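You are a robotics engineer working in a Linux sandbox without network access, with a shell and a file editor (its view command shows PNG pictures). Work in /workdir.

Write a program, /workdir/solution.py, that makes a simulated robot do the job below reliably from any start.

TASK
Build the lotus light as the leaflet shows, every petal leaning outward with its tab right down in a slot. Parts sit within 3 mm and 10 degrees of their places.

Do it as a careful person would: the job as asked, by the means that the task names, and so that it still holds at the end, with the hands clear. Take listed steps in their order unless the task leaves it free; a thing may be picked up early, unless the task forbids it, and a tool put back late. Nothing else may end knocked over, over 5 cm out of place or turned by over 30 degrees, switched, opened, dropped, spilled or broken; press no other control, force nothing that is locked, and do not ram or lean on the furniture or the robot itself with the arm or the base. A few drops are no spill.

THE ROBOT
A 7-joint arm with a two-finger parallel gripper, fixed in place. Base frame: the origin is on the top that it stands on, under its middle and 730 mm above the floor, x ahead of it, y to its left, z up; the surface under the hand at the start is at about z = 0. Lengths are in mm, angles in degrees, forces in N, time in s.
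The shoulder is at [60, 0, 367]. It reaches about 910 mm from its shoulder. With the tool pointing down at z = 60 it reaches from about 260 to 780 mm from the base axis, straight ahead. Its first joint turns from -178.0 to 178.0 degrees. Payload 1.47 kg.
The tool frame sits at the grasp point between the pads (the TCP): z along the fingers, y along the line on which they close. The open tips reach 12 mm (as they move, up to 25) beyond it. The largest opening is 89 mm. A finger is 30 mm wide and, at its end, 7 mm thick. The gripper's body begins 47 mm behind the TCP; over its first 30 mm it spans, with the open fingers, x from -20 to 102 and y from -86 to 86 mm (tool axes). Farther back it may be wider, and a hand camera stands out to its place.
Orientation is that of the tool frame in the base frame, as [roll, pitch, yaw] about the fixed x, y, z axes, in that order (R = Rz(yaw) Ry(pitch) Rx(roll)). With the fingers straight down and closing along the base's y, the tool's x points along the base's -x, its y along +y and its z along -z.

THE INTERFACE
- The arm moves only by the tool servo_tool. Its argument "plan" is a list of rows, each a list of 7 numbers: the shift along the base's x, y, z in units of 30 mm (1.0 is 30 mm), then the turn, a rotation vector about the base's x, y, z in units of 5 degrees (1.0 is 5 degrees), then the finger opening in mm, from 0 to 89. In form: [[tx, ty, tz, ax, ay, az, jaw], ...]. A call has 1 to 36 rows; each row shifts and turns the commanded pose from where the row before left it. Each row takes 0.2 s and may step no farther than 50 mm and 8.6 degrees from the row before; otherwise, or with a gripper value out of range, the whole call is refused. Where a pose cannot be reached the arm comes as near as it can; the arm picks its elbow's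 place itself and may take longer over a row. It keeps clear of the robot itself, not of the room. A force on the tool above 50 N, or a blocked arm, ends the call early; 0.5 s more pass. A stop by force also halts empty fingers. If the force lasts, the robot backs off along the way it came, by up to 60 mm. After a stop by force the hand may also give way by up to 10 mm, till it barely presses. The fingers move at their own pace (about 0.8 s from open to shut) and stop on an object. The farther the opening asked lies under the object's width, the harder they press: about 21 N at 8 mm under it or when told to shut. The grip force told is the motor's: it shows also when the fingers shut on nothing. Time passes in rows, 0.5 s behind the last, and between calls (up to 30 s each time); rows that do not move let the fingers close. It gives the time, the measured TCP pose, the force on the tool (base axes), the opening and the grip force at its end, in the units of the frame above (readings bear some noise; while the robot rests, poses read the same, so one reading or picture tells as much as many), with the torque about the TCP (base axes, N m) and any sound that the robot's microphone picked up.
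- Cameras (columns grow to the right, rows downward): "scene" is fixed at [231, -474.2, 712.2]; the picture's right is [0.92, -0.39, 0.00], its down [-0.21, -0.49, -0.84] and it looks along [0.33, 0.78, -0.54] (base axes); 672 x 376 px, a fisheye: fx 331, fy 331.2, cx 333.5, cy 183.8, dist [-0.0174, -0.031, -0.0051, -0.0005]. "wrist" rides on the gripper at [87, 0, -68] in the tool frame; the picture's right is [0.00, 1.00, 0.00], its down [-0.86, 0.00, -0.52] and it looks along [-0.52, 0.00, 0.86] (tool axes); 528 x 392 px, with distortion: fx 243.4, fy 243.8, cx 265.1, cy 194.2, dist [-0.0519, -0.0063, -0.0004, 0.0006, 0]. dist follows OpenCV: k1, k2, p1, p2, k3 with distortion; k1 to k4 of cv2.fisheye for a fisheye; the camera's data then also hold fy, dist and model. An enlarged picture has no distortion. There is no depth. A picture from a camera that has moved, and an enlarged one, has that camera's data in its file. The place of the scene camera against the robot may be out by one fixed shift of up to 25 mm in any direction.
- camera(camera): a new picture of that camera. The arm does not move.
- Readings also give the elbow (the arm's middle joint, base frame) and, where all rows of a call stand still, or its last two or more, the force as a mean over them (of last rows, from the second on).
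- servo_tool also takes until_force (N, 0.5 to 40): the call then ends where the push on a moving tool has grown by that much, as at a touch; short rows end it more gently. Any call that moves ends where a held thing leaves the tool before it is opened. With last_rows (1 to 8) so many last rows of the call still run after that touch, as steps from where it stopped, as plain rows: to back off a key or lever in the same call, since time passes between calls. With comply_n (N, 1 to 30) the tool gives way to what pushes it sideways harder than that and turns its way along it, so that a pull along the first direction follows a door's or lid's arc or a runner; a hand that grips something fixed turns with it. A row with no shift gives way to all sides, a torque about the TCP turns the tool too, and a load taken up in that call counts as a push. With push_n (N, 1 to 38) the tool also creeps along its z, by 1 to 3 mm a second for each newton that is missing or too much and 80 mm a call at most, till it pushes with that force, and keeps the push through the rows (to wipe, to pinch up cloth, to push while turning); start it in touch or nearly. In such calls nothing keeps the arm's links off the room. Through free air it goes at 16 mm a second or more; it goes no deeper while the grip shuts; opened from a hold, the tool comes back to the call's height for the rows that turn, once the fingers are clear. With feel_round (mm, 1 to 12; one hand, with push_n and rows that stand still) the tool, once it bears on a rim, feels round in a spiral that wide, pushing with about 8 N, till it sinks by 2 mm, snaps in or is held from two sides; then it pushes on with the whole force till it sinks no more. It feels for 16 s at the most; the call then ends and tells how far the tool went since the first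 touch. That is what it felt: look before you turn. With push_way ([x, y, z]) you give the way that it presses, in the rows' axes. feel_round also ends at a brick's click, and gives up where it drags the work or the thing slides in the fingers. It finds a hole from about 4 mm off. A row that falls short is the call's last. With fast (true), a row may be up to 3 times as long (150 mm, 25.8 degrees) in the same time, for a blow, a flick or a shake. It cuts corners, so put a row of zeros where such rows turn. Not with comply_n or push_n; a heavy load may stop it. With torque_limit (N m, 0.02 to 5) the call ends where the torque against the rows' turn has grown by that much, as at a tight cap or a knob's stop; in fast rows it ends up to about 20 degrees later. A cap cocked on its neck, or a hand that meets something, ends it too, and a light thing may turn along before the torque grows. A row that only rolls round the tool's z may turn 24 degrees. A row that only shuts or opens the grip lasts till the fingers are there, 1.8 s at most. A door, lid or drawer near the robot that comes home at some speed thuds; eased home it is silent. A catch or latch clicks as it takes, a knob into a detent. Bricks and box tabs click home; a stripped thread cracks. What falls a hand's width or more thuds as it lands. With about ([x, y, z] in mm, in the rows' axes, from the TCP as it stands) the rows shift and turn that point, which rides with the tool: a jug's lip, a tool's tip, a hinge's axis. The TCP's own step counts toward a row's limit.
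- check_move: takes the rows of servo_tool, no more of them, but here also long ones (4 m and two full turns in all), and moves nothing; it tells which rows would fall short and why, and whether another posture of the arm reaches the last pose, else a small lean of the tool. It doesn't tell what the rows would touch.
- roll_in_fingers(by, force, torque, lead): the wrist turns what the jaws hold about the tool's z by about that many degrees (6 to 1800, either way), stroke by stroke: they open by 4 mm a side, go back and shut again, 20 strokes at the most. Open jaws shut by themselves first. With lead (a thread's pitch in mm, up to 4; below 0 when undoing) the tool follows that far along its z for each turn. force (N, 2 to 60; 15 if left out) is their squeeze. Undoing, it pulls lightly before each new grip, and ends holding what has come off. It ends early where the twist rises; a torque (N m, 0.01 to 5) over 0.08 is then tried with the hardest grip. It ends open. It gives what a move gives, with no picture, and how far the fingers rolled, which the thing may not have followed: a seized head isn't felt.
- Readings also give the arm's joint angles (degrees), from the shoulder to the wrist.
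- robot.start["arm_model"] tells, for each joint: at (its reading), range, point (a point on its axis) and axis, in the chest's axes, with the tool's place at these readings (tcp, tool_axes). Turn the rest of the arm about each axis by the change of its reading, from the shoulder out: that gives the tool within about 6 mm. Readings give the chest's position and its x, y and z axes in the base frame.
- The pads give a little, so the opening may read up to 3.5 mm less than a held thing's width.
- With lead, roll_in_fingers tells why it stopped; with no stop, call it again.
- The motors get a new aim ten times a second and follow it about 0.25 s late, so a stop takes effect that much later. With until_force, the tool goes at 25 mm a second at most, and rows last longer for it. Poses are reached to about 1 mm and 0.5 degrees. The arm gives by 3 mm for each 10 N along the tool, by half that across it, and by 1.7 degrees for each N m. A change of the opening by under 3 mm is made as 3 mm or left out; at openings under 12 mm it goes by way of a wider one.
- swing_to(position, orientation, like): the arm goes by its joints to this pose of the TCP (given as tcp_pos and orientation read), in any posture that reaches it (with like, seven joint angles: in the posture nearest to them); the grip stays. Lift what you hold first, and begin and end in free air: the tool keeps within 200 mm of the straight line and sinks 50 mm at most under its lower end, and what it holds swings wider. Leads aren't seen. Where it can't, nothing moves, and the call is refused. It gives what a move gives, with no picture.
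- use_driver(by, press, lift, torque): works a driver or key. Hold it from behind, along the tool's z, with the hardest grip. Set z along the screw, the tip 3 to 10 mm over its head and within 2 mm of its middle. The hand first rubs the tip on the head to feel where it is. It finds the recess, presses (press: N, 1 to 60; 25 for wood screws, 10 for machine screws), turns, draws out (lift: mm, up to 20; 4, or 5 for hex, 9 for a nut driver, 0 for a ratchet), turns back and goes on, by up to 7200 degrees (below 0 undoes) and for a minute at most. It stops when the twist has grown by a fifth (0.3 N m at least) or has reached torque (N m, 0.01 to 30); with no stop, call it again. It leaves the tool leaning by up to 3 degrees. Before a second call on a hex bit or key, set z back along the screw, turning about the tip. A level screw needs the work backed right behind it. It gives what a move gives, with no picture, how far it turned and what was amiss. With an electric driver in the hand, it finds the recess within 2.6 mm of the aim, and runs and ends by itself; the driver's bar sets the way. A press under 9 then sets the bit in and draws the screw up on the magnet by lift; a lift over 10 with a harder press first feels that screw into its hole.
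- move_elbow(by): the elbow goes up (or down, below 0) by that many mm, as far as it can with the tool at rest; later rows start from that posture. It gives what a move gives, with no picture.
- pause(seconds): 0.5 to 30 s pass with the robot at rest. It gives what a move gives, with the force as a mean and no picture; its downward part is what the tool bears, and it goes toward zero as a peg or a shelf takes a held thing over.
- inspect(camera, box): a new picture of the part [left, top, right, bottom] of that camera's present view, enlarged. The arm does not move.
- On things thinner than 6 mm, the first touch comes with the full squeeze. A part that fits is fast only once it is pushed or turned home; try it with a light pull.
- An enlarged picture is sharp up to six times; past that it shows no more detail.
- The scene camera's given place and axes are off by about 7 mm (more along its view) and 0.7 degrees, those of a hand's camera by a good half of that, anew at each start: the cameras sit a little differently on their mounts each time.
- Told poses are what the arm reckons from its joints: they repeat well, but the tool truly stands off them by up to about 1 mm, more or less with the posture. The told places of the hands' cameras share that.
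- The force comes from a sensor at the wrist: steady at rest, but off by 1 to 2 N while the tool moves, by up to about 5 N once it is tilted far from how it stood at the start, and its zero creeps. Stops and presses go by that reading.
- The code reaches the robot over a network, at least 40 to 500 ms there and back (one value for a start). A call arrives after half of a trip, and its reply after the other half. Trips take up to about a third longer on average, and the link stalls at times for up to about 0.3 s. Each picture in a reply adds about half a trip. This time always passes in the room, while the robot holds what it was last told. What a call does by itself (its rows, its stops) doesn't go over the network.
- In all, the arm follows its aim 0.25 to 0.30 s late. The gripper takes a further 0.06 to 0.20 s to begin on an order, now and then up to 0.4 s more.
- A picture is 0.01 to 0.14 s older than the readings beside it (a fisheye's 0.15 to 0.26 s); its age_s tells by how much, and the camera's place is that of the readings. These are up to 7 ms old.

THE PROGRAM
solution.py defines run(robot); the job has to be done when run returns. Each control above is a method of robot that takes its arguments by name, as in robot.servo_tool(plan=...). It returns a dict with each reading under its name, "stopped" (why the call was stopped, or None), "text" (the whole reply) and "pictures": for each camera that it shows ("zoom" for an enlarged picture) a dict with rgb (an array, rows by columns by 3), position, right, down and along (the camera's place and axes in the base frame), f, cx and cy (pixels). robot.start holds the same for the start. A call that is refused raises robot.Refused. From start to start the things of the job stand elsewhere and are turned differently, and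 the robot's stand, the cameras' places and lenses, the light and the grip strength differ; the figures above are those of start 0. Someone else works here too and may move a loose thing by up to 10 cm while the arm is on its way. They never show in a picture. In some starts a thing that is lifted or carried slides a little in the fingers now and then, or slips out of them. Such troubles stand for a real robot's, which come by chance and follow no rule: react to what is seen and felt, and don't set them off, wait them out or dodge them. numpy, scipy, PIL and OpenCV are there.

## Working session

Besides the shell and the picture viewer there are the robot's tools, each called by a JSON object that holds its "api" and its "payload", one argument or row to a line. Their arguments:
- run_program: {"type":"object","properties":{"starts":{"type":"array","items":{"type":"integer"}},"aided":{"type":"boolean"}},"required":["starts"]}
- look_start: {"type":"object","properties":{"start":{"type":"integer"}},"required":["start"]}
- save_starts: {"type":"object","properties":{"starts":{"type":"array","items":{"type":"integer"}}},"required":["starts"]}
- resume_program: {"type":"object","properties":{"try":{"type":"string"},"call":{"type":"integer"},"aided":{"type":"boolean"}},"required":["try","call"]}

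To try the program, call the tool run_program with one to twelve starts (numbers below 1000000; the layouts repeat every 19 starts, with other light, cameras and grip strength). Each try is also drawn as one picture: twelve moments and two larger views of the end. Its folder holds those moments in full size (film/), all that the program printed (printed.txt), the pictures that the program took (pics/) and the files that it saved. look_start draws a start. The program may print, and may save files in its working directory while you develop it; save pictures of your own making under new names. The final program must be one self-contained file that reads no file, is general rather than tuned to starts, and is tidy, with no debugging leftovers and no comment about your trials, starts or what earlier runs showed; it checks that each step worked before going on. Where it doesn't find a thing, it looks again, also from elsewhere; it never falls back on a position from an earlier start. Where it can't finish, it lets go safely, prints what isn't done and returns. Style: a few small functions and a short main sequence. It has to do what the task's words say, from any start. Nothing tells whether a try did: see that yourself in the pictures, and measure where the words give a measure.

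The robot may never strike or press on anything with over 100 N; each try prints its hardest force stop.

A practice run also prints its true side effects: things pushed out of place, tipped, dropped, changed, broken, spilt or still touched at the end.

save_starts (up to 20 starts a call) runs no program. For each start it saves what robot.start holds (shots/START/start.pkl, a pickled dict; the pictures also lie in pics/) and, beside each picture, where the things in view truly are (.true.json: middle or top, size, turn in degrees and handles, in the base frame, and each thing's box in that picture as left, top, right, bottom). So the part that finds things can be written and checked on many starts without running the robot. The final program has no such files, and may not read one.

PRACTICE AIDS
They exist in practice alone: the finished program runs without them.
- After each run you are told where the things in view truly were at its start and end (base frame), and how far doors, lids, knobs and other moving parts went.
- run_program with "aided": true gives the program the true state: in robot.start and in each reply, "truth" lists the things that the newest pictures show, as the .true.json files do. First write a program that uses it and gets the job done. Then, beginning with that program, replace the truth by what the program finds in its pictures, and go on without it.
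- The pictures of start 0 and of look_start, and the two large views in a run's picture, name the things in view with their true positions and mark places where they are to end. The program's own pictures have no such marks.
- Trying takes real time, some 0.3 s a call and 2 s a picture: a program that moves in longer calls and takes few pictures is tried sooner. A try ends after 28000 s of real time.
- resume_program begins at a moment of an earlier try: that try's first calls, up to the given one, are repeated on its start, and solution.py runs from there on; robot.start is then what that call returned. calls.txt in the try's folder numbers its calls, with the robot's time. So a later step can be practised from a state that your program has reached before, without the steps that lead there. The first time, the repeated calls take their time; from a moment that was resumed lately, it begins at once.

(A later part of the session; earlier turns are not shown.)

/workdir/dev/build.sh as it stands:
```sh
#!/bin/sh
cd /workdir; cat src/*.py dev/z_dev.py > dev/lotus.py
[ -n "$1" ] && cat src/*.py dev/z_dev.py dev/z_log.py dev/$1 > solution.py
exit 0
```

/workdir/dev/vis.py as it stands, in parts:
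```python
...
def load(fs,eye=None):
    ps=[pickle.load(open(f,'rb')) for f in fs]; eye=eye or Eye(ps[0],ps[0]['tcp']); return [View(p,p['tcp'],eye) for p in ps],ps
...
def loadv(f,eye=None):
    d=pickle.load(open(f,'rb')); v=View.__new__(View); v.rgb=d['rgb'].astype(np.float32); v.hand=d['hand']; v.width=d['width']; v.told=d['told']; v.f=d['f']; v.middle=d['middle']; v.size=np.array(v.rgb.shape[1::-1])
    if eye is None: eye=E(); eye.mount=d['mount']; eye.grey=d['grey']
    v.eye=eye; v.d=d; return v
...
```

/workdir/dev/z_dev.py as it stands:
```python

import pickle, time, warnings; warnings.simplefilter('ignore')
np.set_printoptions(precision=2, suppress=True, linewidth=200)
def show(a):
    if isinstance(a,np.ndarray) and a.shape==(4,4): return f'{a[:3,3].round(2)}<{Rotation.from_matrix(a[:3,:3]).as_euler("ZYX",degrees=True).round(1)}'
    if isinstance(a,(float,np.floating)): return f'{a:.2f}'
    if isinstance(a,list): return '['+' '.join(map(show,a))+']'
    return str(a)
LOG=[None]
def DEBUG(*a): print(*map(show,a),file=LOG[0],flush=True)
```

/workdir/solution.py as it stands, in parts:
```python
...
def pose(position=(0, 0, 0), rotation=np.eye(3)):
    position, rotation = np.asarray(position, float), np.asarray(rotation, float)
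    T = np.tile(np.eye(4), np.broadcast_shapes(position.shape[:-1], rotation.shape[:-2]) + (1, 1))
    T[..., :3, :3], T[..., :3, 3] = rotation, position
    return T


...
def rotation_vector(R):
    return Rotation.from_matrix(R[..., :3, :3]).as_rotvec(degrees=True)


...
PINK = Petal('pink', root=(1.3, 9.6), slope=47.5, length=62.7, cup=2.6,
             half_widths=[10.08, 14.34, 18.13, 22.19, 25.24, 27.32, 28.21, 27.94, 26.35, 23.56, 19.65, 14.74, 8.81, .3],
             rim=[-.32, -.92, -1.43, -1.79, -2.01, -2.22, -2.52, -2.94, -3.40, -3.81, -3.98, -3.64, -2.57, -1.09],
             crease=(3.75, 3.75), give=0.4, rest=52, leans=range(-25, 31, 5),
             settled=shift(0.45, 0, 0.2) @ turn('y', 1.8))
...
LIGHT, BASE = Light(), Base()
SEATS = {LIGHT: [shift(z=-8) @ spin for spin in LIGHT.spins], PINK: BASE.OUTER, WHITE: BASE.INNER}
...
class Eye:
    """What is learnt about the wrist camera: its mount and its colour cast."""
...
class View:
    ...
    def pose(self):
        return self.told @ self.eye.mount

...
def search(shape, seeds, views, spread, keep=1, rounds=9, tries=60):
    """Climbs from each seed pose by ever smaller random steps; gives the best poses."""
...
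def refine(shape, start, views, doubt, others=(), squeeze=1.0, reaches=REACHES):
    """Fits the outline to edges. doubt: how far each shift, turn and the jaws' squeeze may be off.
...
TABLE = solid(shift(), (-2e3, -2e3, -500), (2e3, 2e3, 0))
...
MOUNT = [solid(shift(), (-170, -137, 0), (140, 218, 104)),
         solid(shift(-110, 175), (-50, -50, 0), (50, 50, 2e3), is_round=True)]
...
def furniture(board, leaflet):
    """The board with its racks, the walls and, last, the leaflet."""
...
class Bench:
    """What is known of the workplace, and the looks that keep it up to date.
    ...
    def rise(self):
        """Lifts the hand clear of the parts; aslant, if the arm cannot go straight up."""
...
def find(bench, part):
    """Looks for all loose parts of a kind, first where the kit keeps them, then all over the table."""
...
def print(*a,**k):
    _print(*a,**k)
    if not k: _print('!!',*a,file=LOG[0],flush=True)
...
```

```bash
cd /workdir; python - <<'EOF'
import pickle,numpy as np
st=pickle.load(open('runs/048_start82/state.pkl','rb')); s=st['start']
w={k:v for k,v in s['pictures']['wrist'].items() if k!='rgb'}
def L(x): return np.array(x).tolist() if isinstance(x,np.ndarray) else x
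code=f'''
def run(robot):
    import types
    now=robot.pause(seconds=0.5)
    w={ {k:L(v) for k,v in w.items()} !r}; w['rgb']=np.zeros((392,528,3))
    robot.start=dict({ {k:L(v) for k,v in s.items() if k not in ('pictures','text')} !r},pictures=dict(wrist=w))
    b=Bench(robot); b.arm.reading=now; b.arm.aim=b.arm.pose; b.arm.opening=42
    b.base,b.board,b.leaflet=map(np.array,{[st[k].tolist() for k in ('base','board','leaflet')]!r})
    b.fixed=[TABLE]+MOUNT+furniture(b.board,b.leaflet); b.eye.mount=np.array({pickle.load(open('runs/048_start82/v020.pkl','rb'))['mount'].tolist()!r}); b.eye.grey=np.array([.02,.04])
    b.seated=[(LIGHT,SEATS[LIGHT][0])]
    print(b.arm.pose[:3,3],b.arm.joints); b.rise(); print(b.arm.pose[:3,3],b.arm.joints)
    find(b,PINK); print([p.name for p,T in b.loose])
'''
open('dev/z_esc2.py','w').write(code)
EOF
sh dev/build.sh z_esc2.py; python -m py_compile solution.py
cd dev; cat > t53.py <<'EOF'
from vis import *
import os
from multiprocessing import Pool
def job(d):
    st=pickle.load(open(d+'/state.pkl','rb')); s=st['start']
    eye=Eye(s['pictures']['wrist'],s['tcp_pos']); last=pickle.load(open(d+'/v014.pkl','rb')); eye.grey=last['grey']
    views=[]
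    for i in range(4,11):
        v=loadv(f'{d}/v{i:03d}.pkl',eye)
        if v.d['board'] is not None and np.allclose(v.d['mount'],eye.mount): views.append(v)
    fits=[]
    for view in views:
        T=search(BASE,[st['base']],[view],(4,4,2,0,0,2))[0]
        T,q=refine(BASE,T,[view],(5,5,5,1,1,3))
        fits.append(dict(told=view.told,f=view.f,middle=view.middle,T=T,q=q,hand=view.hand))
    yaw=45*round(rotation_vector(st['board'])[2]/45)
    return dict(name=d.split('/')[-1],fits=fits,mount=eye.mount,base=st['base'],yaw=yaw,grey=eye.grey)
if __name__=='__main__':
    ds=[d for d in sorted(glob.glob('/workdir/runs/03[89]_*')+glob.glob('/workdir/runs/04[0148]_*')) if os.path.exists(d+'/state.pkl')]
    with Pool(2) as p: R=p.map(job,ds)
    pickle.dump(R,open('cal.pkl','wb')); print([len(r['fits']) for r in R])
EOF
time python t53.py
```

```text
[6, 6, 6, 6, 6, 6, 6, 6, 6, 6, 6, 6, 6, 6, 6, 3, 6, 6, 6, 6, 6, 6, 6, 6, 6, 6, 6, 6, 6, 6, 6, 6, 6, 6, 6, 6, 6, 6, 6, 6, 6, 6, 6, 6, 6, 6, 6, 6, 6, 6, 6, 6, 6, 6, 6, 6]
real	0m6.149s
user	0m9.768s
sys	0m1.010s
```

{"api": "resume_program", "payload": {
  "try": "048_start82",
  "call": 77
}}

```text
start 82: the program ran to its end; ended at 163 s after 17 calls; force stops 0; side effects: none; picture: runs/052_start82/film.png
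truly, at the start (base frame, mm): electric tea light middle [450.0, -116.0, 25.0], turned -98.0 degrees; pink lotus petal middle [180.0, 312.0, 10.0], turned 147.0 degrees; pink lotus petal middle [314.0, 297.0, 40.0], turned -90.0 degrees; pink lotus petal middle [404.0, 297.0, 40.0], turned -90.0 degrees; pink lotus petal middle [269.0, 187.0, 40.0], turned -90.0 degrees; pink lotus petal middle [359.0, 187.0, 40.0], turned -90.0 degrees; white lotus petal middle [224.0, -390.0, 45.0], turned -90.0 degrees; white lotus petal middle [314.0, -390.0, 45.0], turned -90.0 degrees; white lotus petal middle [404.0, -390.0, 45.0], turned -90.0 degrees; white lotus petal middle [269.0, -290.0, 45.0], turned -90.0 degrees; white lotus petal middle [359.0, -290.0, 45.0], turned -90.0 degrees; lotus leaflet middle [596.0, -53.0, 133.0], turned -91.0 degrees; lotus project board middle [324.0, -50.0, 11.0], turned -90.0 degrees; lotus base middle [289.0, -50.0, 16.0], turned -90.0 degrees
truly, at the end (base frame, mm): electric tea light middle [289.0, -49.0, 37.0], turned -99.0 degrees; pink lotus petal middle [180.0, 312.0, 10.0], turned 147.0 degrees; pink lotus petal middle [314.0, 297.0, 40.0], turned -90.0 degrees; pink lotus petal middle [404.0, 297.0, 40.0], turned -90.0 degrees; pink lotus petal middle [269.0, 187.0, 40.0], turned -90.0 degrees; pink lotus petal middle [359.0, 187.0, 40.0], turned -90.0 degrees; white lotus petal middle [314.0, -390.0, 45.0], turned -90.0 degrees; white lotus petal middle [404.0, -390.0, 45.0], turned -90.0 degrees; white lotus petal middle [359.0, -290.0, 45.0], turned -90.0 degrees; lotus base middle [289.0, -50.0, 16.0], turned -90.0 degrees; lotus project board middle [324.0, -50.0, 11.0], turned -90.0 degrees
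[289.4 -55.5 114.8] [-128.5   79.2   89.9  168.   -87.5   79.6  123.4]
[304.4 -58.  190.2] [-126.2   81.2  109.   163.5  -69.2   86.8  122.4]
['pink petal', 'pink petal', 'pink petal', 'pink petal', 'pink petal']
```

```bash
cd /workdir; ls; ls src dev | head -120; wc -l src/*.py; cat dev/final.sh dev/build.sh dev/res.sh
```

```text
__pycache__
dev
pics
runs
shots
solution.py
src
src_v031
src_v033
src_v038
src_v039
src_v041
src_v043
start0
tools_truth.py
dev:
ba.py
build.sh
cal.pkl
cam.py
chk.py
chroma.py
e1.py
e2.py
e3.py
e4.py
e40.py
e41.py
e42.py
e43.py
e60.py
e61.py
e62.py
e63.py
e64.py
ed.py
exp1.py
f.sh
final.sh
g_p.npy
g_w.npy
h9.npy
lg.sh
lib0.py
lib1.py
lotus.py
lotus_old.py
lying.txt
mont.py
mont2.py
off.py
res.sh
shape.py
solution_clean_v1.py
t1.py
t10.py
t11.py
t12.py
t13.py
t14.py
t15.py
t16.py
t17.py
t18.py
t19.py
t2.py
t20.py
t21.py
t22.py
t23.py
t24.py
t25.py
t26.py
t27.py
t28.py
t29.py
t3.py
t30.py
t31.py
t32.py
t33.py
t34.py
t35.py
t36.py
t37.py
t38.py
t39.py
t4.py
t40.py
t41.py
t42.py
t43.py
t44.py
t45.py
t46.py
t47.py
t48.py
t49.py
t5.py
t50.py
t51.py
t52.py
t53.py
t6.py
t60.py
t61.py
t62.py
t63.py
t64.py
t65.py
t66.py
t67.py
t7.py
t8.py
t9.py
v.py
vis.py
z_dev.py
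z_dip.py
z_drag.py
z_drop.py
z_esc.py
z_esc2.py
z_full.py
z_grip.py
z_jam.py
z_log.py
z_probe.py
z_run1.py
z_shape.py
z_stop.py
z_swing.py

src:
a_geom.py
   94 src/a_geom.py
  237 src/b_model.py
  172 src/c_vision.py
  294 src/d_arm.py
  370 src/e_job.py
  132 src/f_plan.py
  301 src/g_steps.py
 1600 total
#!/bin/sh
cd /workdir
python - <<'PY'
import glob, re
parts = []
for f in sorted(glob.glob('src/*.py')):
    text = ''.join(l for l in open(f) if not re.match(r' *DEBUG\(', l))
    parts.append(text.strip('\n'))
open('solution.py', 'w').write('\n\n\n'.join(parts) + '\n')
PY
python -m py_compile solution.py && wc solution.py
#!/bin/sh
cd /workdir; cat src/*.py dev/z_dev.py > dev/lotus.py
[ -n "$1" ] && cat src/*.py dev/z_dev.py dev/z_log.py dev/$1 > solution.py
exit 0
#!/bin/sh
for r in "$@"; do for d in /workdir/runs/$r*; do echo "== $(basename $d): picks $(grep -c PICK $d/log.txt) laydowns $(grep -c '^lay' $d/log.txt) rigid $(grep '  home' $d/log.txt | awk '$NF>12' | wc -l) drops $(grep -c DROP $d/log.txt) t $(grep '^photo' $d/log.txt | tail -1 | cut -d' ' -f3)"; grep -n "!!\|SWING True\|blocked\|would meet\|DROP" $d/log.txt | cut -c1-150 | sed 's/Looking again: //'; done; done
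```

```bash
cd /workdir; cat src/a_geom.py src/b_model.py src/c_vision.py
```

```text
"""Builds the lotus light: the tea light, then five pink and five white petals.

Everything is found with the wrist camera, by matching models of the kit's parts to its pictures.
Each part is gripped so that the camera sees its foot, lined up with its seat by eye, pushed home
and checked. A part that lies awkwardly is first laid down handier. After a mishap the program
looks again and goes on from what it sees. Poses are 4x4 matrices in the base frame (mm, degrees).
"""
from collections import namedtuple
from contextlib import suppress
from functools import cached_property
from itertools import chain, filterfalse, islice, product

import cv2
import numpy as np
from scipy.optimize import least_squares
from scipy.spatial import KDTree
from scipy.spatial.transform import Rotation

RANDOM = np.random.default_rng(0)
inv, norm = np.linalg.inv, np.linalg.norm


# ---------------------------------------------------------------- geometry

def pose(position=(0, 0, 0), rotation=np.eye(3)):
    position, rotation = np.asarray(position, float), np.asarray(rotation, float)
    T = np.tile(np.eye(4), np.broadcast_shapes(position.shape[:-1], rotation.shape[:-2]) + (1, 1))
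    T[..., :3, :3], T[..., :3, 3] = rotation, position
    return T


def shift(x=0, y=0, z=0):
    return pose((x, y, z))


def turn(axis, angle):
    return twist(np.multiply.outer(angle, np.eye(6)[3 + 'xyz'.index(axis)]))


def twist(steps):
    """Poses from rows of three shifts and a rotation vector."""
    steps = np.asarray(steps, float)
    rotation = Rotation.from_rotvec(steps[..., 3:6].reshape(-1, 3), degrees=True).as_matrix()
    return pose(steps[..., :3], rotation.reshape(steps.shape[:-1] + (3, 3)))


def rotation_vector(R):
    return Rotation.from_matrix(R[..., :3, :3]).as_rotvec(degrees=True)


def placed(T, points):
    """Points of a frame, as the frame's pose (or each of several) places them."""
    return np.asarray(points, float) @ np.swapaxes(T[..., :3, :3], -1, -2) + T[..., None, :3, 3]


def grid(*axes):
    """All combinations of the values, one in a row."""
    return np.stack(np.meshgrid(*axes, indexing='ij'), -1).reshape(-1, len(axes)).astype(float)


def ring(radius, z, count=24):
    angle = np.arange(count) * 2 * np.pi / count
    return np.c_[radius * np.cos(angle), radius * np.sin(angle), np.full(count, float(z))]


def dot(a, b):
    return (a * b).sum(-1, keepdims=True)


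def unit(v):
    return v / (norm(v, axis=-1, keepdims=True) + 1e-9)


def bearing(v):
    return np.degrees(np.arctan2(v[1], v[0]))


def ramp(x, zero, one):
    return np.clip((x - zero) / (one - zero), 0, 1)


def best(scored):
    return max(scored, key=lambda pair: pair[1])


def straight(start, end, count):
    """Evenly spaced poses from one pose to another."""
    steps = twist(np.linspace(0, np.r_[(end - start)[:3, 3], rotation_vector(end @ inv(start))], count + 1))
    return pose(start[:3, 3] + steps[:, :3, 3], steps[:, :3, :3] @ start[:3, :3])


def raised(T, height):
    return pose(np.multiply.outer(height, (0, 0, 1))) @ T


# ---------------------------------------------------------------- models of the parts

# A place to grip a part: the jaws close along the frame's y, from the opening to the width.
Hold = namedtuple('Hold', 'frame width opening cost')


class Shape:
    """A thing to be seen: coloured probe points for a coarse search, and its outline for a fine fit.

    A probe is (colour, points, weight); a negative weight means that the colour is not there.
    A body is (colour, rings), a closed surface through a stack of rings of points.
    A flat thing has fixed edges (points, outward directions, colours) for its outline.
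    """

    def __init__(self, probes, bodies=(), centre=(0, 0, 0), edges=None):
        self.probes, self.centre, self.edges = probes, np.array(centre, float), edges
        self.colours = [colour for colour, _ in bodies]
        self.bodies = [np.concatenate([0 * r[:1] + r[0].mean(0), r, 0 * r[:1] + r[-1].mean(0)])
                       for _, r in bodies]

    @cached_property
    def triangles(self):
        corners, owner = [], []
        for index, a in enumerate(self.bodies):
            b = np.roll(a, -1, 1)
            for trio in ((a[:-1], b[:-1], b[1:]), (a[:-1], b[1:], a[1:])):
                corners.append(np.stack(trio, 2).reshape(-1, 3, 3))
                owner.append(np.full(len(corners[-1]), index))
        return np.concatenate(corners), np.concatenate(owner)

    @cached_property
    def cloud(self):
        corners = self.triangles[0]
        return np.unique(np.r_[corners[:, 0], corners.mean(1)].round(1), axis=0)

    @cached_property
    def radius(self):
        return norm(self.cloud - self.centre, axis=1).max()

    def first_hit(self, eye, targets):
        """For rays from the eye: how far (1 at the target) they first meet a body, and which."""
        corners, owner = self.triangles
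        u, v, s = corners[:, 1] - corners[:, 0], corners[:, 2] - corners[:, 0], eye - corners[:, 0]
        rays, q = targets - eye, np.cross(s, u)
        det = rays @ np.cross(v, u).T + 1e-12
        a, b, t = rays @ np.cross(v, s).T / det, rays @ q.T / det, (v * q).sum(1) / det
        t = np.where((a >= 0) & (b >= 0) & (a + b <= 1) & (t > 0), t, np.inf)
        return t.min(1), owner[t.argmin(1)]

    def outline(self, eye):
        """Visible silhouette: points, their outward directions, and the colour inside."""
        if self.edges:
            return self.edges
        found = []
        for index, a in enumerate(self.bodies):
            b = np.roll(a, -1, 1)
            normal = unit(np.cross(b[1:] - a[:-1], a[1:] - b[:-1]))
            front = (normal * (eye - (a[:-1] + a[1:] + b[:-1] + b[1:]) / 4)).sum(-1) > 0
            lengthwise = (a[:-1], a[1:], normal + np.roll(normal, 1, 1), front != np.roll(front, 1, 1))
            crosswise = (a[1:-1], b[1:-1], normal[1:] + normal[:-1], front[1:] != front[:-1])
            for start, end, out, edge in (lengthwise, crosswise):
                start, step, out = start[edge], (end - start)[edge], out[edge]
                side = unit(np.cross(step, start - eye))
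                side *= np.sign((side * out).sum(1))[:, None]
                count = np.round(norm(step, axis=1) / 1.6).astype(int)
                i = np.repeat(np.arange(len(count)), count)
                along = (np.arange(len(i)) - (np.cumsum(count) - count)[i] + 0.5) / count[i]
                found.append((start[i] + along[:, None] * step[i], side[i], np.full(len(i), index)))
        points, sides, body = (np.concatenate(column) for column in zip(*found))
        depth, behind = self.first_hit(eye, points + 0.15 * sides)
        colours = np.array(self.colours)
        seen = np.isinf(depth) | ((depth > 1.005) & (colours[behind] != colours[body]))
        return points[seen], sides[seen], colours[body[seen]]


def block(x, y, bottom, top, bevel):
    """Rings of a box with bevelled edges."""
    def section(a, b, z):
        quarter = np.array([[a, b - bevel, z], [a - bevel, b, z]])
        half = np.r_[quarter, quarter[::-1] * [-1, 1, 1]]
        return np.r_[half, half * [-1, -1, 1]]
    a, b = x / 2, y / 2
    return np.array([section(a - bevel, b - bevel, bottom), section(a, b, bottom + bevel),
                     section(a, b, top - bevel), section(a - bevel, b - bevel, top)])


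class Part(Shape):
    """A loose part of the kit.

    count, width: how many there are, and how wide one is between the jaws.
    sunk, tab: how deep its foot goes into its seat, and how far the foot reaches below the origin.
    settled: its pose in the seat once it is let go. spins: turns that make no difference to it.
    holds: where it can be gripped. leans: leans of the hand that leave its foot in the camera's view.
    rests: groups of tilts at which it can be laid down, the handiest first.
    attitudes: turns to begin a search from. lookalikes: changes of pose that look much the same.
    soft, clearness: whether it bends in the jaws, and how well its outline shows there.
    """


class Petal(Part):
    """Origin under the collar, x the way it leans, z up. It is held by its edges at `centre`."""
    STATIONS = np.array([0, .06, .12, .2, .28, .36, .44, .52, .6, .68, .76, .84, .92, 1])
    count, sunk, tab = 5, 14, 14
    soft, clearness, spins = True, 0.7, [np.eye(4)]

    def __init__(self, colour, root, slope, length, cup, half_widths, rim, crease, give, rest, leans, settled):
        half, rim = np.array(half_widths), np.array(rim)
        blade = shift(root[0], 0, root[1]) @ turn('y', slope)
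        across = np.linspace(-1, 1, 7)
        depth = cup * (half[:, None] / 20) ** 2 * (1 - across ** 2) - rim[:, None]
        sheet = np.stack(np.broadcast_arrays(depth, half[:, None] * across, length * self.STATIONS[:, None]), -1)
        rings = np.concatenate([sheet + [0.65, 0, 0], sheet[:, ::-1] - [0.65, 0, 0]], 1)
        edge = np.concatenate([sheet[2:, 0], sheet[2:, -1]])
        beyond = edge + 3.5 * unit(edge - sheet[6, [0, -1]].mean(0))
        inside = (sheet[2:-1] * [1, 0.85, 1])[:, [0, 1, 3, 5, 6]].reshape(-1, 3)
        probes = [(colour, placed(blade, inside), 1), (colour, placed(blade, beyond), -0.7),
                  ('collar', grid([-2, 2], [-6, 0, 6], [3, 8]), 0.3)]
        bodies = [(colour, placed(blade, rings)), ('collar', block(7.9, 17.9, 0, 11.2, 0.4)),
                  ('collar', block(3.9, 14.0, -self.tab, 1, 0.55))]
        super().__init__(probes, bodies, placed(blade, sheet[half.argmax(), [0, -1]]).mean(0))
        self.colour, self.name, self.width, self.give = colour, colour + ' petal', 2 * half.max(), give
        self.rests, self.leans, self.settled = ((rest, 35, 10), (152 - slope, 174 - slope)), leans, settled
        self.lookalikes = [turn('y', slope) @ turn('z', 180) @ turn('y', -slope), *turn('y', [-10, 10])]
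        self.attitudes = [turn('z', yaw) @ attitude for yaw in range(0, 360, 30)
                          for attitude in (*turn('y', [2, 40, 75, -70 - slope, 140]), *turn('x', [-65, 65]))]
        self.holds = self.list_holds(spine=placed(blade, sheet[-4:, 3]))
        self.inner_side = np.array([blade[:3, :3] @ (-1, 0, 0), (0, 0, 1)])
        self.crease = np.array([(np.interp(abs(y), (0, 6), crease), y, 11.2) for y in np.linspace(-6, 6, 11)])

    def list_holds(self, spine):
        """By the blade's edges, by the faces of its tip, by the collar from several sides, and by the tab."""
        tip = pose(spine[1:3].mean(0)) @ turn('y', np.degrees(np.arctan2(*(spine[-1] - spine[0])[::2])))
        collar = ((0, 17.9, 0.3), (18, 19.5, 0.9), (-18, 19.5, 0.9), (90, 7.9, 0.6),
                  (70, 13.5, 1.2), (-70, 13.5, 1.2), (45, 18.3, 2), (-45, 18.3, 2))
        return [Hold(pose(self.centre), self.width, self.width + 6, 1.5), Hold(tip @ turn('z', 90), 4, 30, 1),
                *(Hold(shift(z=3.5) @ turn('z', askew), width, width + 5, cost) for askew, width, cost in collar),
                Hold(shift(z=-7), 14, 24, 0.3)]

    def outline(self, eye):
        """The silhouette and, if that side is seen, the crease between the collar and the blade."""
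        crease = self.crease[:len(self.crease) * (self.inner_side @ unit(eye) > 0.3).all()]
        extra = crease, 0 * crease + (1, 0, 0), np.full(len(crease), 'collar')
        return [np.concatenate(column) for column in zip(super().outline(eye), extra)]


class Light(Part):
    """The tea light; origin under its middle."""
    colour, name, width = 'candle', 'tea light', 38
    count, sunk, tab = 1, 8, 0
    soft, clearness, spins = False, 0.55, turn('z', range(0, 360, 30))
    rests, leans, settled = ((0, 20, 40), (90,)), range(-30, 31, 15), shift(z=0.4)
    lookalikes = [shift(z=-6) @ turn(axis, angle) @ shift(z=6) for axis in 'xy' for angle in (180, -50, -25, 25, 50)]
    attitudes = [np.eye(4)] + [turn('z', yaw) @ turn('y', tilt) for yaw in range(0, 360, 30) for tilt in (40, 90, 140)]

    def __init__(self):
        def lathe(*profile):
            return np.array([ring(radius, z) for radius, z in profile])
        probes = [('cream', np.r_[ring(16, 2), ring(16, 18)], 1), ('cream', ring(25, 10), -0.5),
                  ('flame', np.r_[ring(2, 24, 4), ring(2, 29, 4)], 0.3)]
        bodies = [('cream', lathe((18, 0), (19, 1), (19, 10), (19, 18.6), (18, 19.6))),
                  ('flame', lathe((2.75, 19.8), (4.9, 24.7), (2.95, 31.2), (0.6, 36.7)))]
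        super().__init__(probes, bodies, (0, 0, 16))
        self.holds = [Hold(pose(self.centre), self.width, self.width + 6, 0)]


class Base(Shape):
    """The lotus base; origin in the middle of its top, x toward an inner slot."""
    INNER = [turn('z', 72 * k) @ shift(33) for k in range(5)]
    OUTER = [turn('z', 36 + 72 * k) @ shift(53) for k in range(5)]
    SLOT = np.array([2.15, 7.2, 0])

    def __init__(self):
        slots = np.array(self.INNER + self.OUTER)
        probes = [('green', np.r_[ring(25, 0, 6), ring(45, 0, 12), ring(60, 0)], 1), ('green', ring(95, -20), -1),
                  ('dark', placed(slots, grid([0], [-4, 0, 4], [0])).reshape(-1, 3), 0.5)]
        rim = np.r_[grid([-1, 1], np.linspace(-0.8, 0.8, 8), [0]), grid([-0.5, 0, 0.5], [-1, 1], [0])]
        points = placed(slots, rim * self.SLOT).reshape(-1, 3)
        sides = placed(slots, rim * self.SLOT - np.trunc(rim)).reshape(-1, 3) - points
        points = np.r_[points, ring(64, 0, 90), ring(19.6, 0, 30)]
        edges = points, np.r_[sides, ring(1, 0, 90), -ring(1, 0, 30)], np.full(len(points), 'green')
        super().__init__(probes, [('green', np.array([ring(64, -20), ring(64, -0.2)]))], edges=edges)


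class Flower(Shape):
    """The base and the parts seated in it, as one thing."""

    def __init__(self, seated):
        self.members = [(BASE, np.eye(4))] + [(part, seat @ part.settled) for part, seat in seated]
        super().__init__([(colour, placed(T, points), weight)
                          for shape, T in self.members for colour, points, weight in shape.probes])

    def outline(self, eye):
        found = []
        for shape, T in self.members:
            points, sides, colours = shape.outline(placed(inv(T), eye)[0])
            points, sides = placed(T, points), sides @ T[:3, :3].T
            shown = unhidden(points + 0.3 * sides, eye, [other for other in self.members if other[1] is not T])
            found.append((points[shown], sides[shown], colours[shown]))
        return [np.concatenate(column) for column in zip(*found)]


def along_racks(asides, z):
    """Points on lines that run along the racks, so far aside of their middles."""
    return np.concatenate([grid(np.linspace(8 - half, half - 8, 8), asides, [z]) + (x, y, 0) for x, y, half in RACKS])


def border(half_x, half_y, z):
    """Points round a rectangle."""
    along = np.linspace(-0.95, 0.95, 16)
    return np.r_[grid([-1, 1], along, [1]), grid(along, [-1, 1], [1])] * [half_x, half_y, z]


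PINK = Petal('pink', root=(1.3, 9.6), slope=47.5, length=62.7, cup=2.6,
             half_widths=[10.08, 14.34, 18.13, 22.19, 25.24, 27.32, 28.21, 27.94, 26.35, 23.56, 19.65, 14.74, 8.81, .3],
             rim=[-.32, -.92, -1.43, -1.79, -2.01, -2.22, -2.52, -2.94, -3.40, -3.81, -3.98, -3.64, -2.57, -1.09],
             crease=(3.75, 3.75), give=0.4, rest=52, leans=range(-25, 31, 5),
             settled=shift(0.45, 0, 0.2) @ turn('y', 1.8))
WHITE = Petal('white', root=(1.6, 10.0), slope=21.0, length=54.5, cup=4.74,
              half_widths=[8.91, 12.75, 15.89, 19.02, 20.57, 21.15, 20.71, 19.27, 17.33, 14.84, 11.96, 8.67, 4.93, .3],
              rim=[.38, .37, .52, .72, .83, .70, .30, -.24, -.77, -1.22, -1.48, -1.49, -1.12, -.45],
              crease=(3.35, 2.55), give=0, rest=73, leans=range(-25, 21, 5),
              settled=shift(0.25, 0, 0.6) @ turn('y', 0.6))
LIGHT, BASE = Light(), Base()
SEATS = {LIGHT: [shift(z=-8) @ spin for spin in LIGHT.spins], PINK: BASE.OUTER, WHITE: BASE.INNER}
RACKS = [(-10, 260, 65), (-10, -230, 65), (-10, 370, 110), (-10, -330, 110)]  # on the board: middle, half length
BOARD = Shape([('board', border(160 - inset, 400 - inset, 6), np.sign(inset)) for inset in (-25, -6, 6, 25)]
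              + [('board', along_racks([0], 22), -1), ('board', along_racks([-28, 28], 6), 1)],
              edges=(np.concatenate([border(160, 400, 4)] + [border(half, 11, 22) + (x, y, 0) for x, y, half in RACKS]),
                     np.tile(np.trunc(border(1, 1, 0)), (5, 1)), np.repeat(['board'] + 4 * ['any'], 64)))
SLOPE = turn('y', -54)  # of the leaflet
LEAFLET = Shape([('white', placed(SLOPE, np.r_[grid([8], range(-200, 201, 20), [0]),
                                               grid(range(10, 150, 14), [-203, 203], [0])]), 1),
                 ('white', np.r_[grid([-10], range(-200, 201, 20), [0]),
                                 grid(range(0, 40, 4), [-222, 222], [0])], -1)],
                [('white', placed(SLOPE @ shift(163), block(326, 420, -1, 0, 0.2)))])


# ---------------------------------------------------------------- pictures and model matching

REACHES = (4, 3, 2, 1.2, 0.8, 0.6)  # how far from the outline an edge is sought, round by round


class Eye:
    """What is learnt about the wrist camera: its mount and its colour cast."""

    def __init__(self, picture, tcp):
        self.mount = pose(camera_axes(picture).T @ (picture['position'] - np.array(tcp)))
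        self.f, self.middle = picture['f'], np.array([picture['cx'], picture['cy']])
        self.size, self.grey = np.array(picture['rgb'].shape[1::-1]), np.zeros(2)


def camera_axes(picture):
    return Rotation.from_matrix(np.c_[picture['right'], picture['down'], picture['along']]).as_matrix()


class View:
    """One undistorted picture with its camera."""

    def __init__(self, picture, hand, width, eye):
        self.rgb, self.hand, self.width, self.eye = picture['rgb'].astype(np.float32), hand, width, eye
        self.told = pose(hand[:3, 3], camera_axes(picture))
        self.f, self.middle = picture['f'], np.array([picture['cx'], picture['cy']])
        self.size = np.array(self.rgb.shape[1::-1])

    @property
    def pose(self):
        return self.told @ self.eye.mount

    def project(self, points):
        local = placed(inv(self.pose), points)
        return local[..., :2] * self.f / np.maximum(local[..., 2:], 1) + self.middle

    @cached_property
    def chroma(self):
        level = np.log(cv2.GaussianBlur(self.rgb, (0, 0), 1.0) + 3)
        return level[..., [0, 2]] - level[..., 1:2]

    @cached_property
    def contrast(self):
        mix = np.float32([[0.3, 0.5, 0.2], [1.5, -1.5, 0], [0, -1.5, 1.5]])
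        return cv2.GaussianBlur(self.rgb, (0, 0), 0.8) @ mix.T

    @cached_property
    def clear(self):
        """1 where the fingers are not in the picture."""
        mask = np.ones(self.rgb.shape[:2], np.float32)
        for low, high in finger_boxes(self.width):
            corners = self.project(placed(self.hand, grid(*zip(low - 1, high + 1))))
            cv2.fillConvexPoly(mask, cv2.convexHull(np.int32(corners.clip(-9999, 9999))), 0)
        return mask

    @cached_property
    def colours(self):
        """How well each pixel fits each material (0 to 1, a half if unknown), by hue against the board's."""
        red, blue = np.moveaxis(self.chroma - self.eye.grey.astype(np.float32), -1, 0)
        level = self.contrast[..., 0]
        lit = ramp(level, 35, 55)
        pale = lit * ramp(np.abs(red + 0.005 - 0.15 * blue), 0.065, 0.035)
        maps = dict(pink=lit * ramp(red, 0.12, 0.22) * ramp(blue, -0.2, -0.1),
                    white=pale * ramp(blue, -0.04, -0.08) * ramp(blue, -0.34, -0.27),
                    collar=lit * ramp(np.abs(red + 0.02), 0.11, 0.07) * ramp(np.abs(blue + 0.38), 0.19, 0.12),
                    cream=lit * ramp(np.abs(red - 0.02), 0.08, 0.05) * ramp(np.abs(blue + 0.2), 0.12, 0.07),
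                    flame=ramp(red, 0.08, 0.16) * ramp(blue, -0.5, -0.65),
                    green=ramp(red, -0.12, -0.2) * ramp(blue, -0.3, -0.42),
                    board=ramp(np.hypot(red, blue), 0.1, 0.06), any=0.5 * lit,
                    dark=ramp(level / (cv2.GaussianBlur(level, (0, 0), 12) + 1), 0.9, 0.6))
        near_flame = cv2.dilate(maps['flame'], np.ones((31, 31)))
        maps['candle'] = np.maximum(maps['cream'], maps['flame']) * (0.9 + 0.1 * near_flame)
        return {name: (0.5 + (fit - 0.5) * self.clear).astype(np.float32) for name, fit in maps.items()}


def sample(image, pixels, outside=0.0):
    flat = pixels.reshape(-1, pixels.shape[-2], 2).astype(np.float32)
    values = cv2.remap(image, flat, None, cv2.INTER_LINEAR, borderValue=(outside,) * 4)
    return values.reshape(pixels.shape[:-1] + image.shape[2:])


def match(shape, poses, views):
    """How well the probes fit at each pose: 1 at best, 0 where nothing is seen."""
    score = 0
    for view, (colour, points, weight) in product(views, shape.probes):
        seen = sample(view.colours[colour], view.project(placed(poses, points)), 0.5)
        score = score + weight * (2 * seen.mean(-1) - 1)
    return score / len(views) / sum(abs(weight) for _, _, weight in shape.probes)


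def search(shape, seeds, views, spread, keep=1, rounds=9, tries=60):
    """Climbs from each seed pose by ever smaller random steps; gives the best poses."""
    kept, spread = np.array(seeds) @ pose(shape.centre), np.array(spread, float)
    for _ in range(rounds):
        steps = RANDOM.normal(size=(len(kept), tries, 6)) * spread
        steps[:, 0] = 0
        poses = kept[:, None] @ twist(steps)
        score = match(shape, poses @ pose(-shape.centre), views)
        order = np.argsort(-score.max(1))[:max(keep, int(0.75 * len(kept)))]
        kept, spread = poses[order, score.argmax(1)[order]], 0.75 * spread
    return kept[:keep] @ pose(-shape.centre)


def find_edges(view, pixels, normals, colours, reach):
    """Offset along each normal of the clearest edge within reach, and how clear it is."""
    steps = np.arange(-reach - 1, reach + 1.01, 0.5)
    line = pixels[:, None] + normals[:, None] * steps[:, None]
    slope = norm(np.gradient(sample(view.contrast, line), 0.5, axis=1), axis=2)
    inside = np.zeros_like(slope)
    for colour in set(colours):
        chosen = colours == colour
        inside[chosen] = sample(view.colours[colour], line[chosen] - 3 * normals[chosen, None])
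    peak = (slope >= np.roll(slope, 1, 1)) & (slope >= np.roll(slope, -1, 1)) & (np.abs(steps) <= reach)
    merit = peak * np.sqrt(slope) * (0.4 + inside) * np.exp(-0.7 * (steps / reach) ** 2)
    at = (np.arange(len(line)), merit.argmax(1))
    near = np.maximum(slope - 0.6 * slope[at][:, None], 0) * (np.abs(steps - steps[at[1], None]) < 2)
    clear = ramp(slope[at], 1.5, 5) * peak[at] * (0.5 + 0.5 * inside[at])
    return (near * steps).sum(1) / (near.sum(1) + 1e-9), clear


def unhidden(points, eye, others):
    """Which points no other thing hides from the eye."""
    shown = np.ones(len(points), bool)
    for shape, T in others:
        local, source = placed(inv(T), points), placed(inv(T), eye)[0]
        near = norm(np.cross(unit(local - source), shape.centre - source), axis=1) < shape.radius
        if near.any():
            shown[near] &= shape.first_hit(source, local[near])[0] > 1
    return shown


def refine(shape, start, views, doubt, others=(), squeeze=1.0, reaches=REACHES):
    """Fits the outline to edges. doubt: how far each shift, turn and the jaws' squeeze may be off.

    Gives the pose and the share of the outline that lies on an edge.
    """
    def posed(x):
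        T, jaws = start @ pose(shape.centre) @ twist(x) @ pose(-shape.centre), views[0].hand[:3, 1]
        T[..., :3, :3] += (squeeze - 1 + x[..., 6, None, None]) * np.outer(jaws, jaws) @ T[..., :3, :3]
        return T

    x, doubt, quality = np.zeros(7), np.r_[doubt, 0][:7] + 1e-4, 0
    for reach in reaches:
        slopes, errors, weights = [], [], []
        for view in views:
            T, eye = posed(x), view.pose[:3, 3]
            points, sides, colours = shape.outline(placed(inv(T), eye)[0])
            scale = view.f / norm(placed(T, shape.centre) - eye)
            pixels, span = view.project(placed(T, points)), max(2, np.ceil(reach * scale))
            shown = ((pixels > span + 2) & (pixels < view.size - span - 3)).all(1)
            shown &= (sample(view.clear, pixels) > 0.5) | (norm(placed(T, points) - eye, axis=1) < 135)
            shown[shown] = unhidden(placed(T, points + 0.3 * sides)[shown], eye, others)
            if not shown.any():
                continue
            points, pixels = points[shown], pixels[shown]
            normals = unit(view.project(placed(T, points + 0.01 * sides[shown])) - pixels)
            offset, clear = find_edges(view, pixels, normals, colours[shown], span)
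            moved = view.project(placed(posed(x + 1e-3 * np.eye(7)), points)) - pixels
            noise = max(0.6, span / 4)
            slopes.append((moved * normals).sum(-1).T / 1e-3 / noise)
            errors.append(offset / noise)
            weights.append(clear)
        if not slopes:
            return start, 0
        J, error, weight = (np.concatenate(column) for column in (slopes, errors, weights))
        step = np.zeros(7)
        for _ in range(6):
            w = 0.25 * weight / (1 + (error - J @ step) ** 2)
            step = np.linalg.solve((J.T * w) @ J + np.diag(doubt ** -2), (J.T * w) @ error - x / doubt ** 2)
        x, quality = x + step, np.mean(weight / (1 + (error - J @ step) ** 2 / 2))
    return start @ pose(shape.centre) @ twist(x) @ pose(-shape.centre), quality
```

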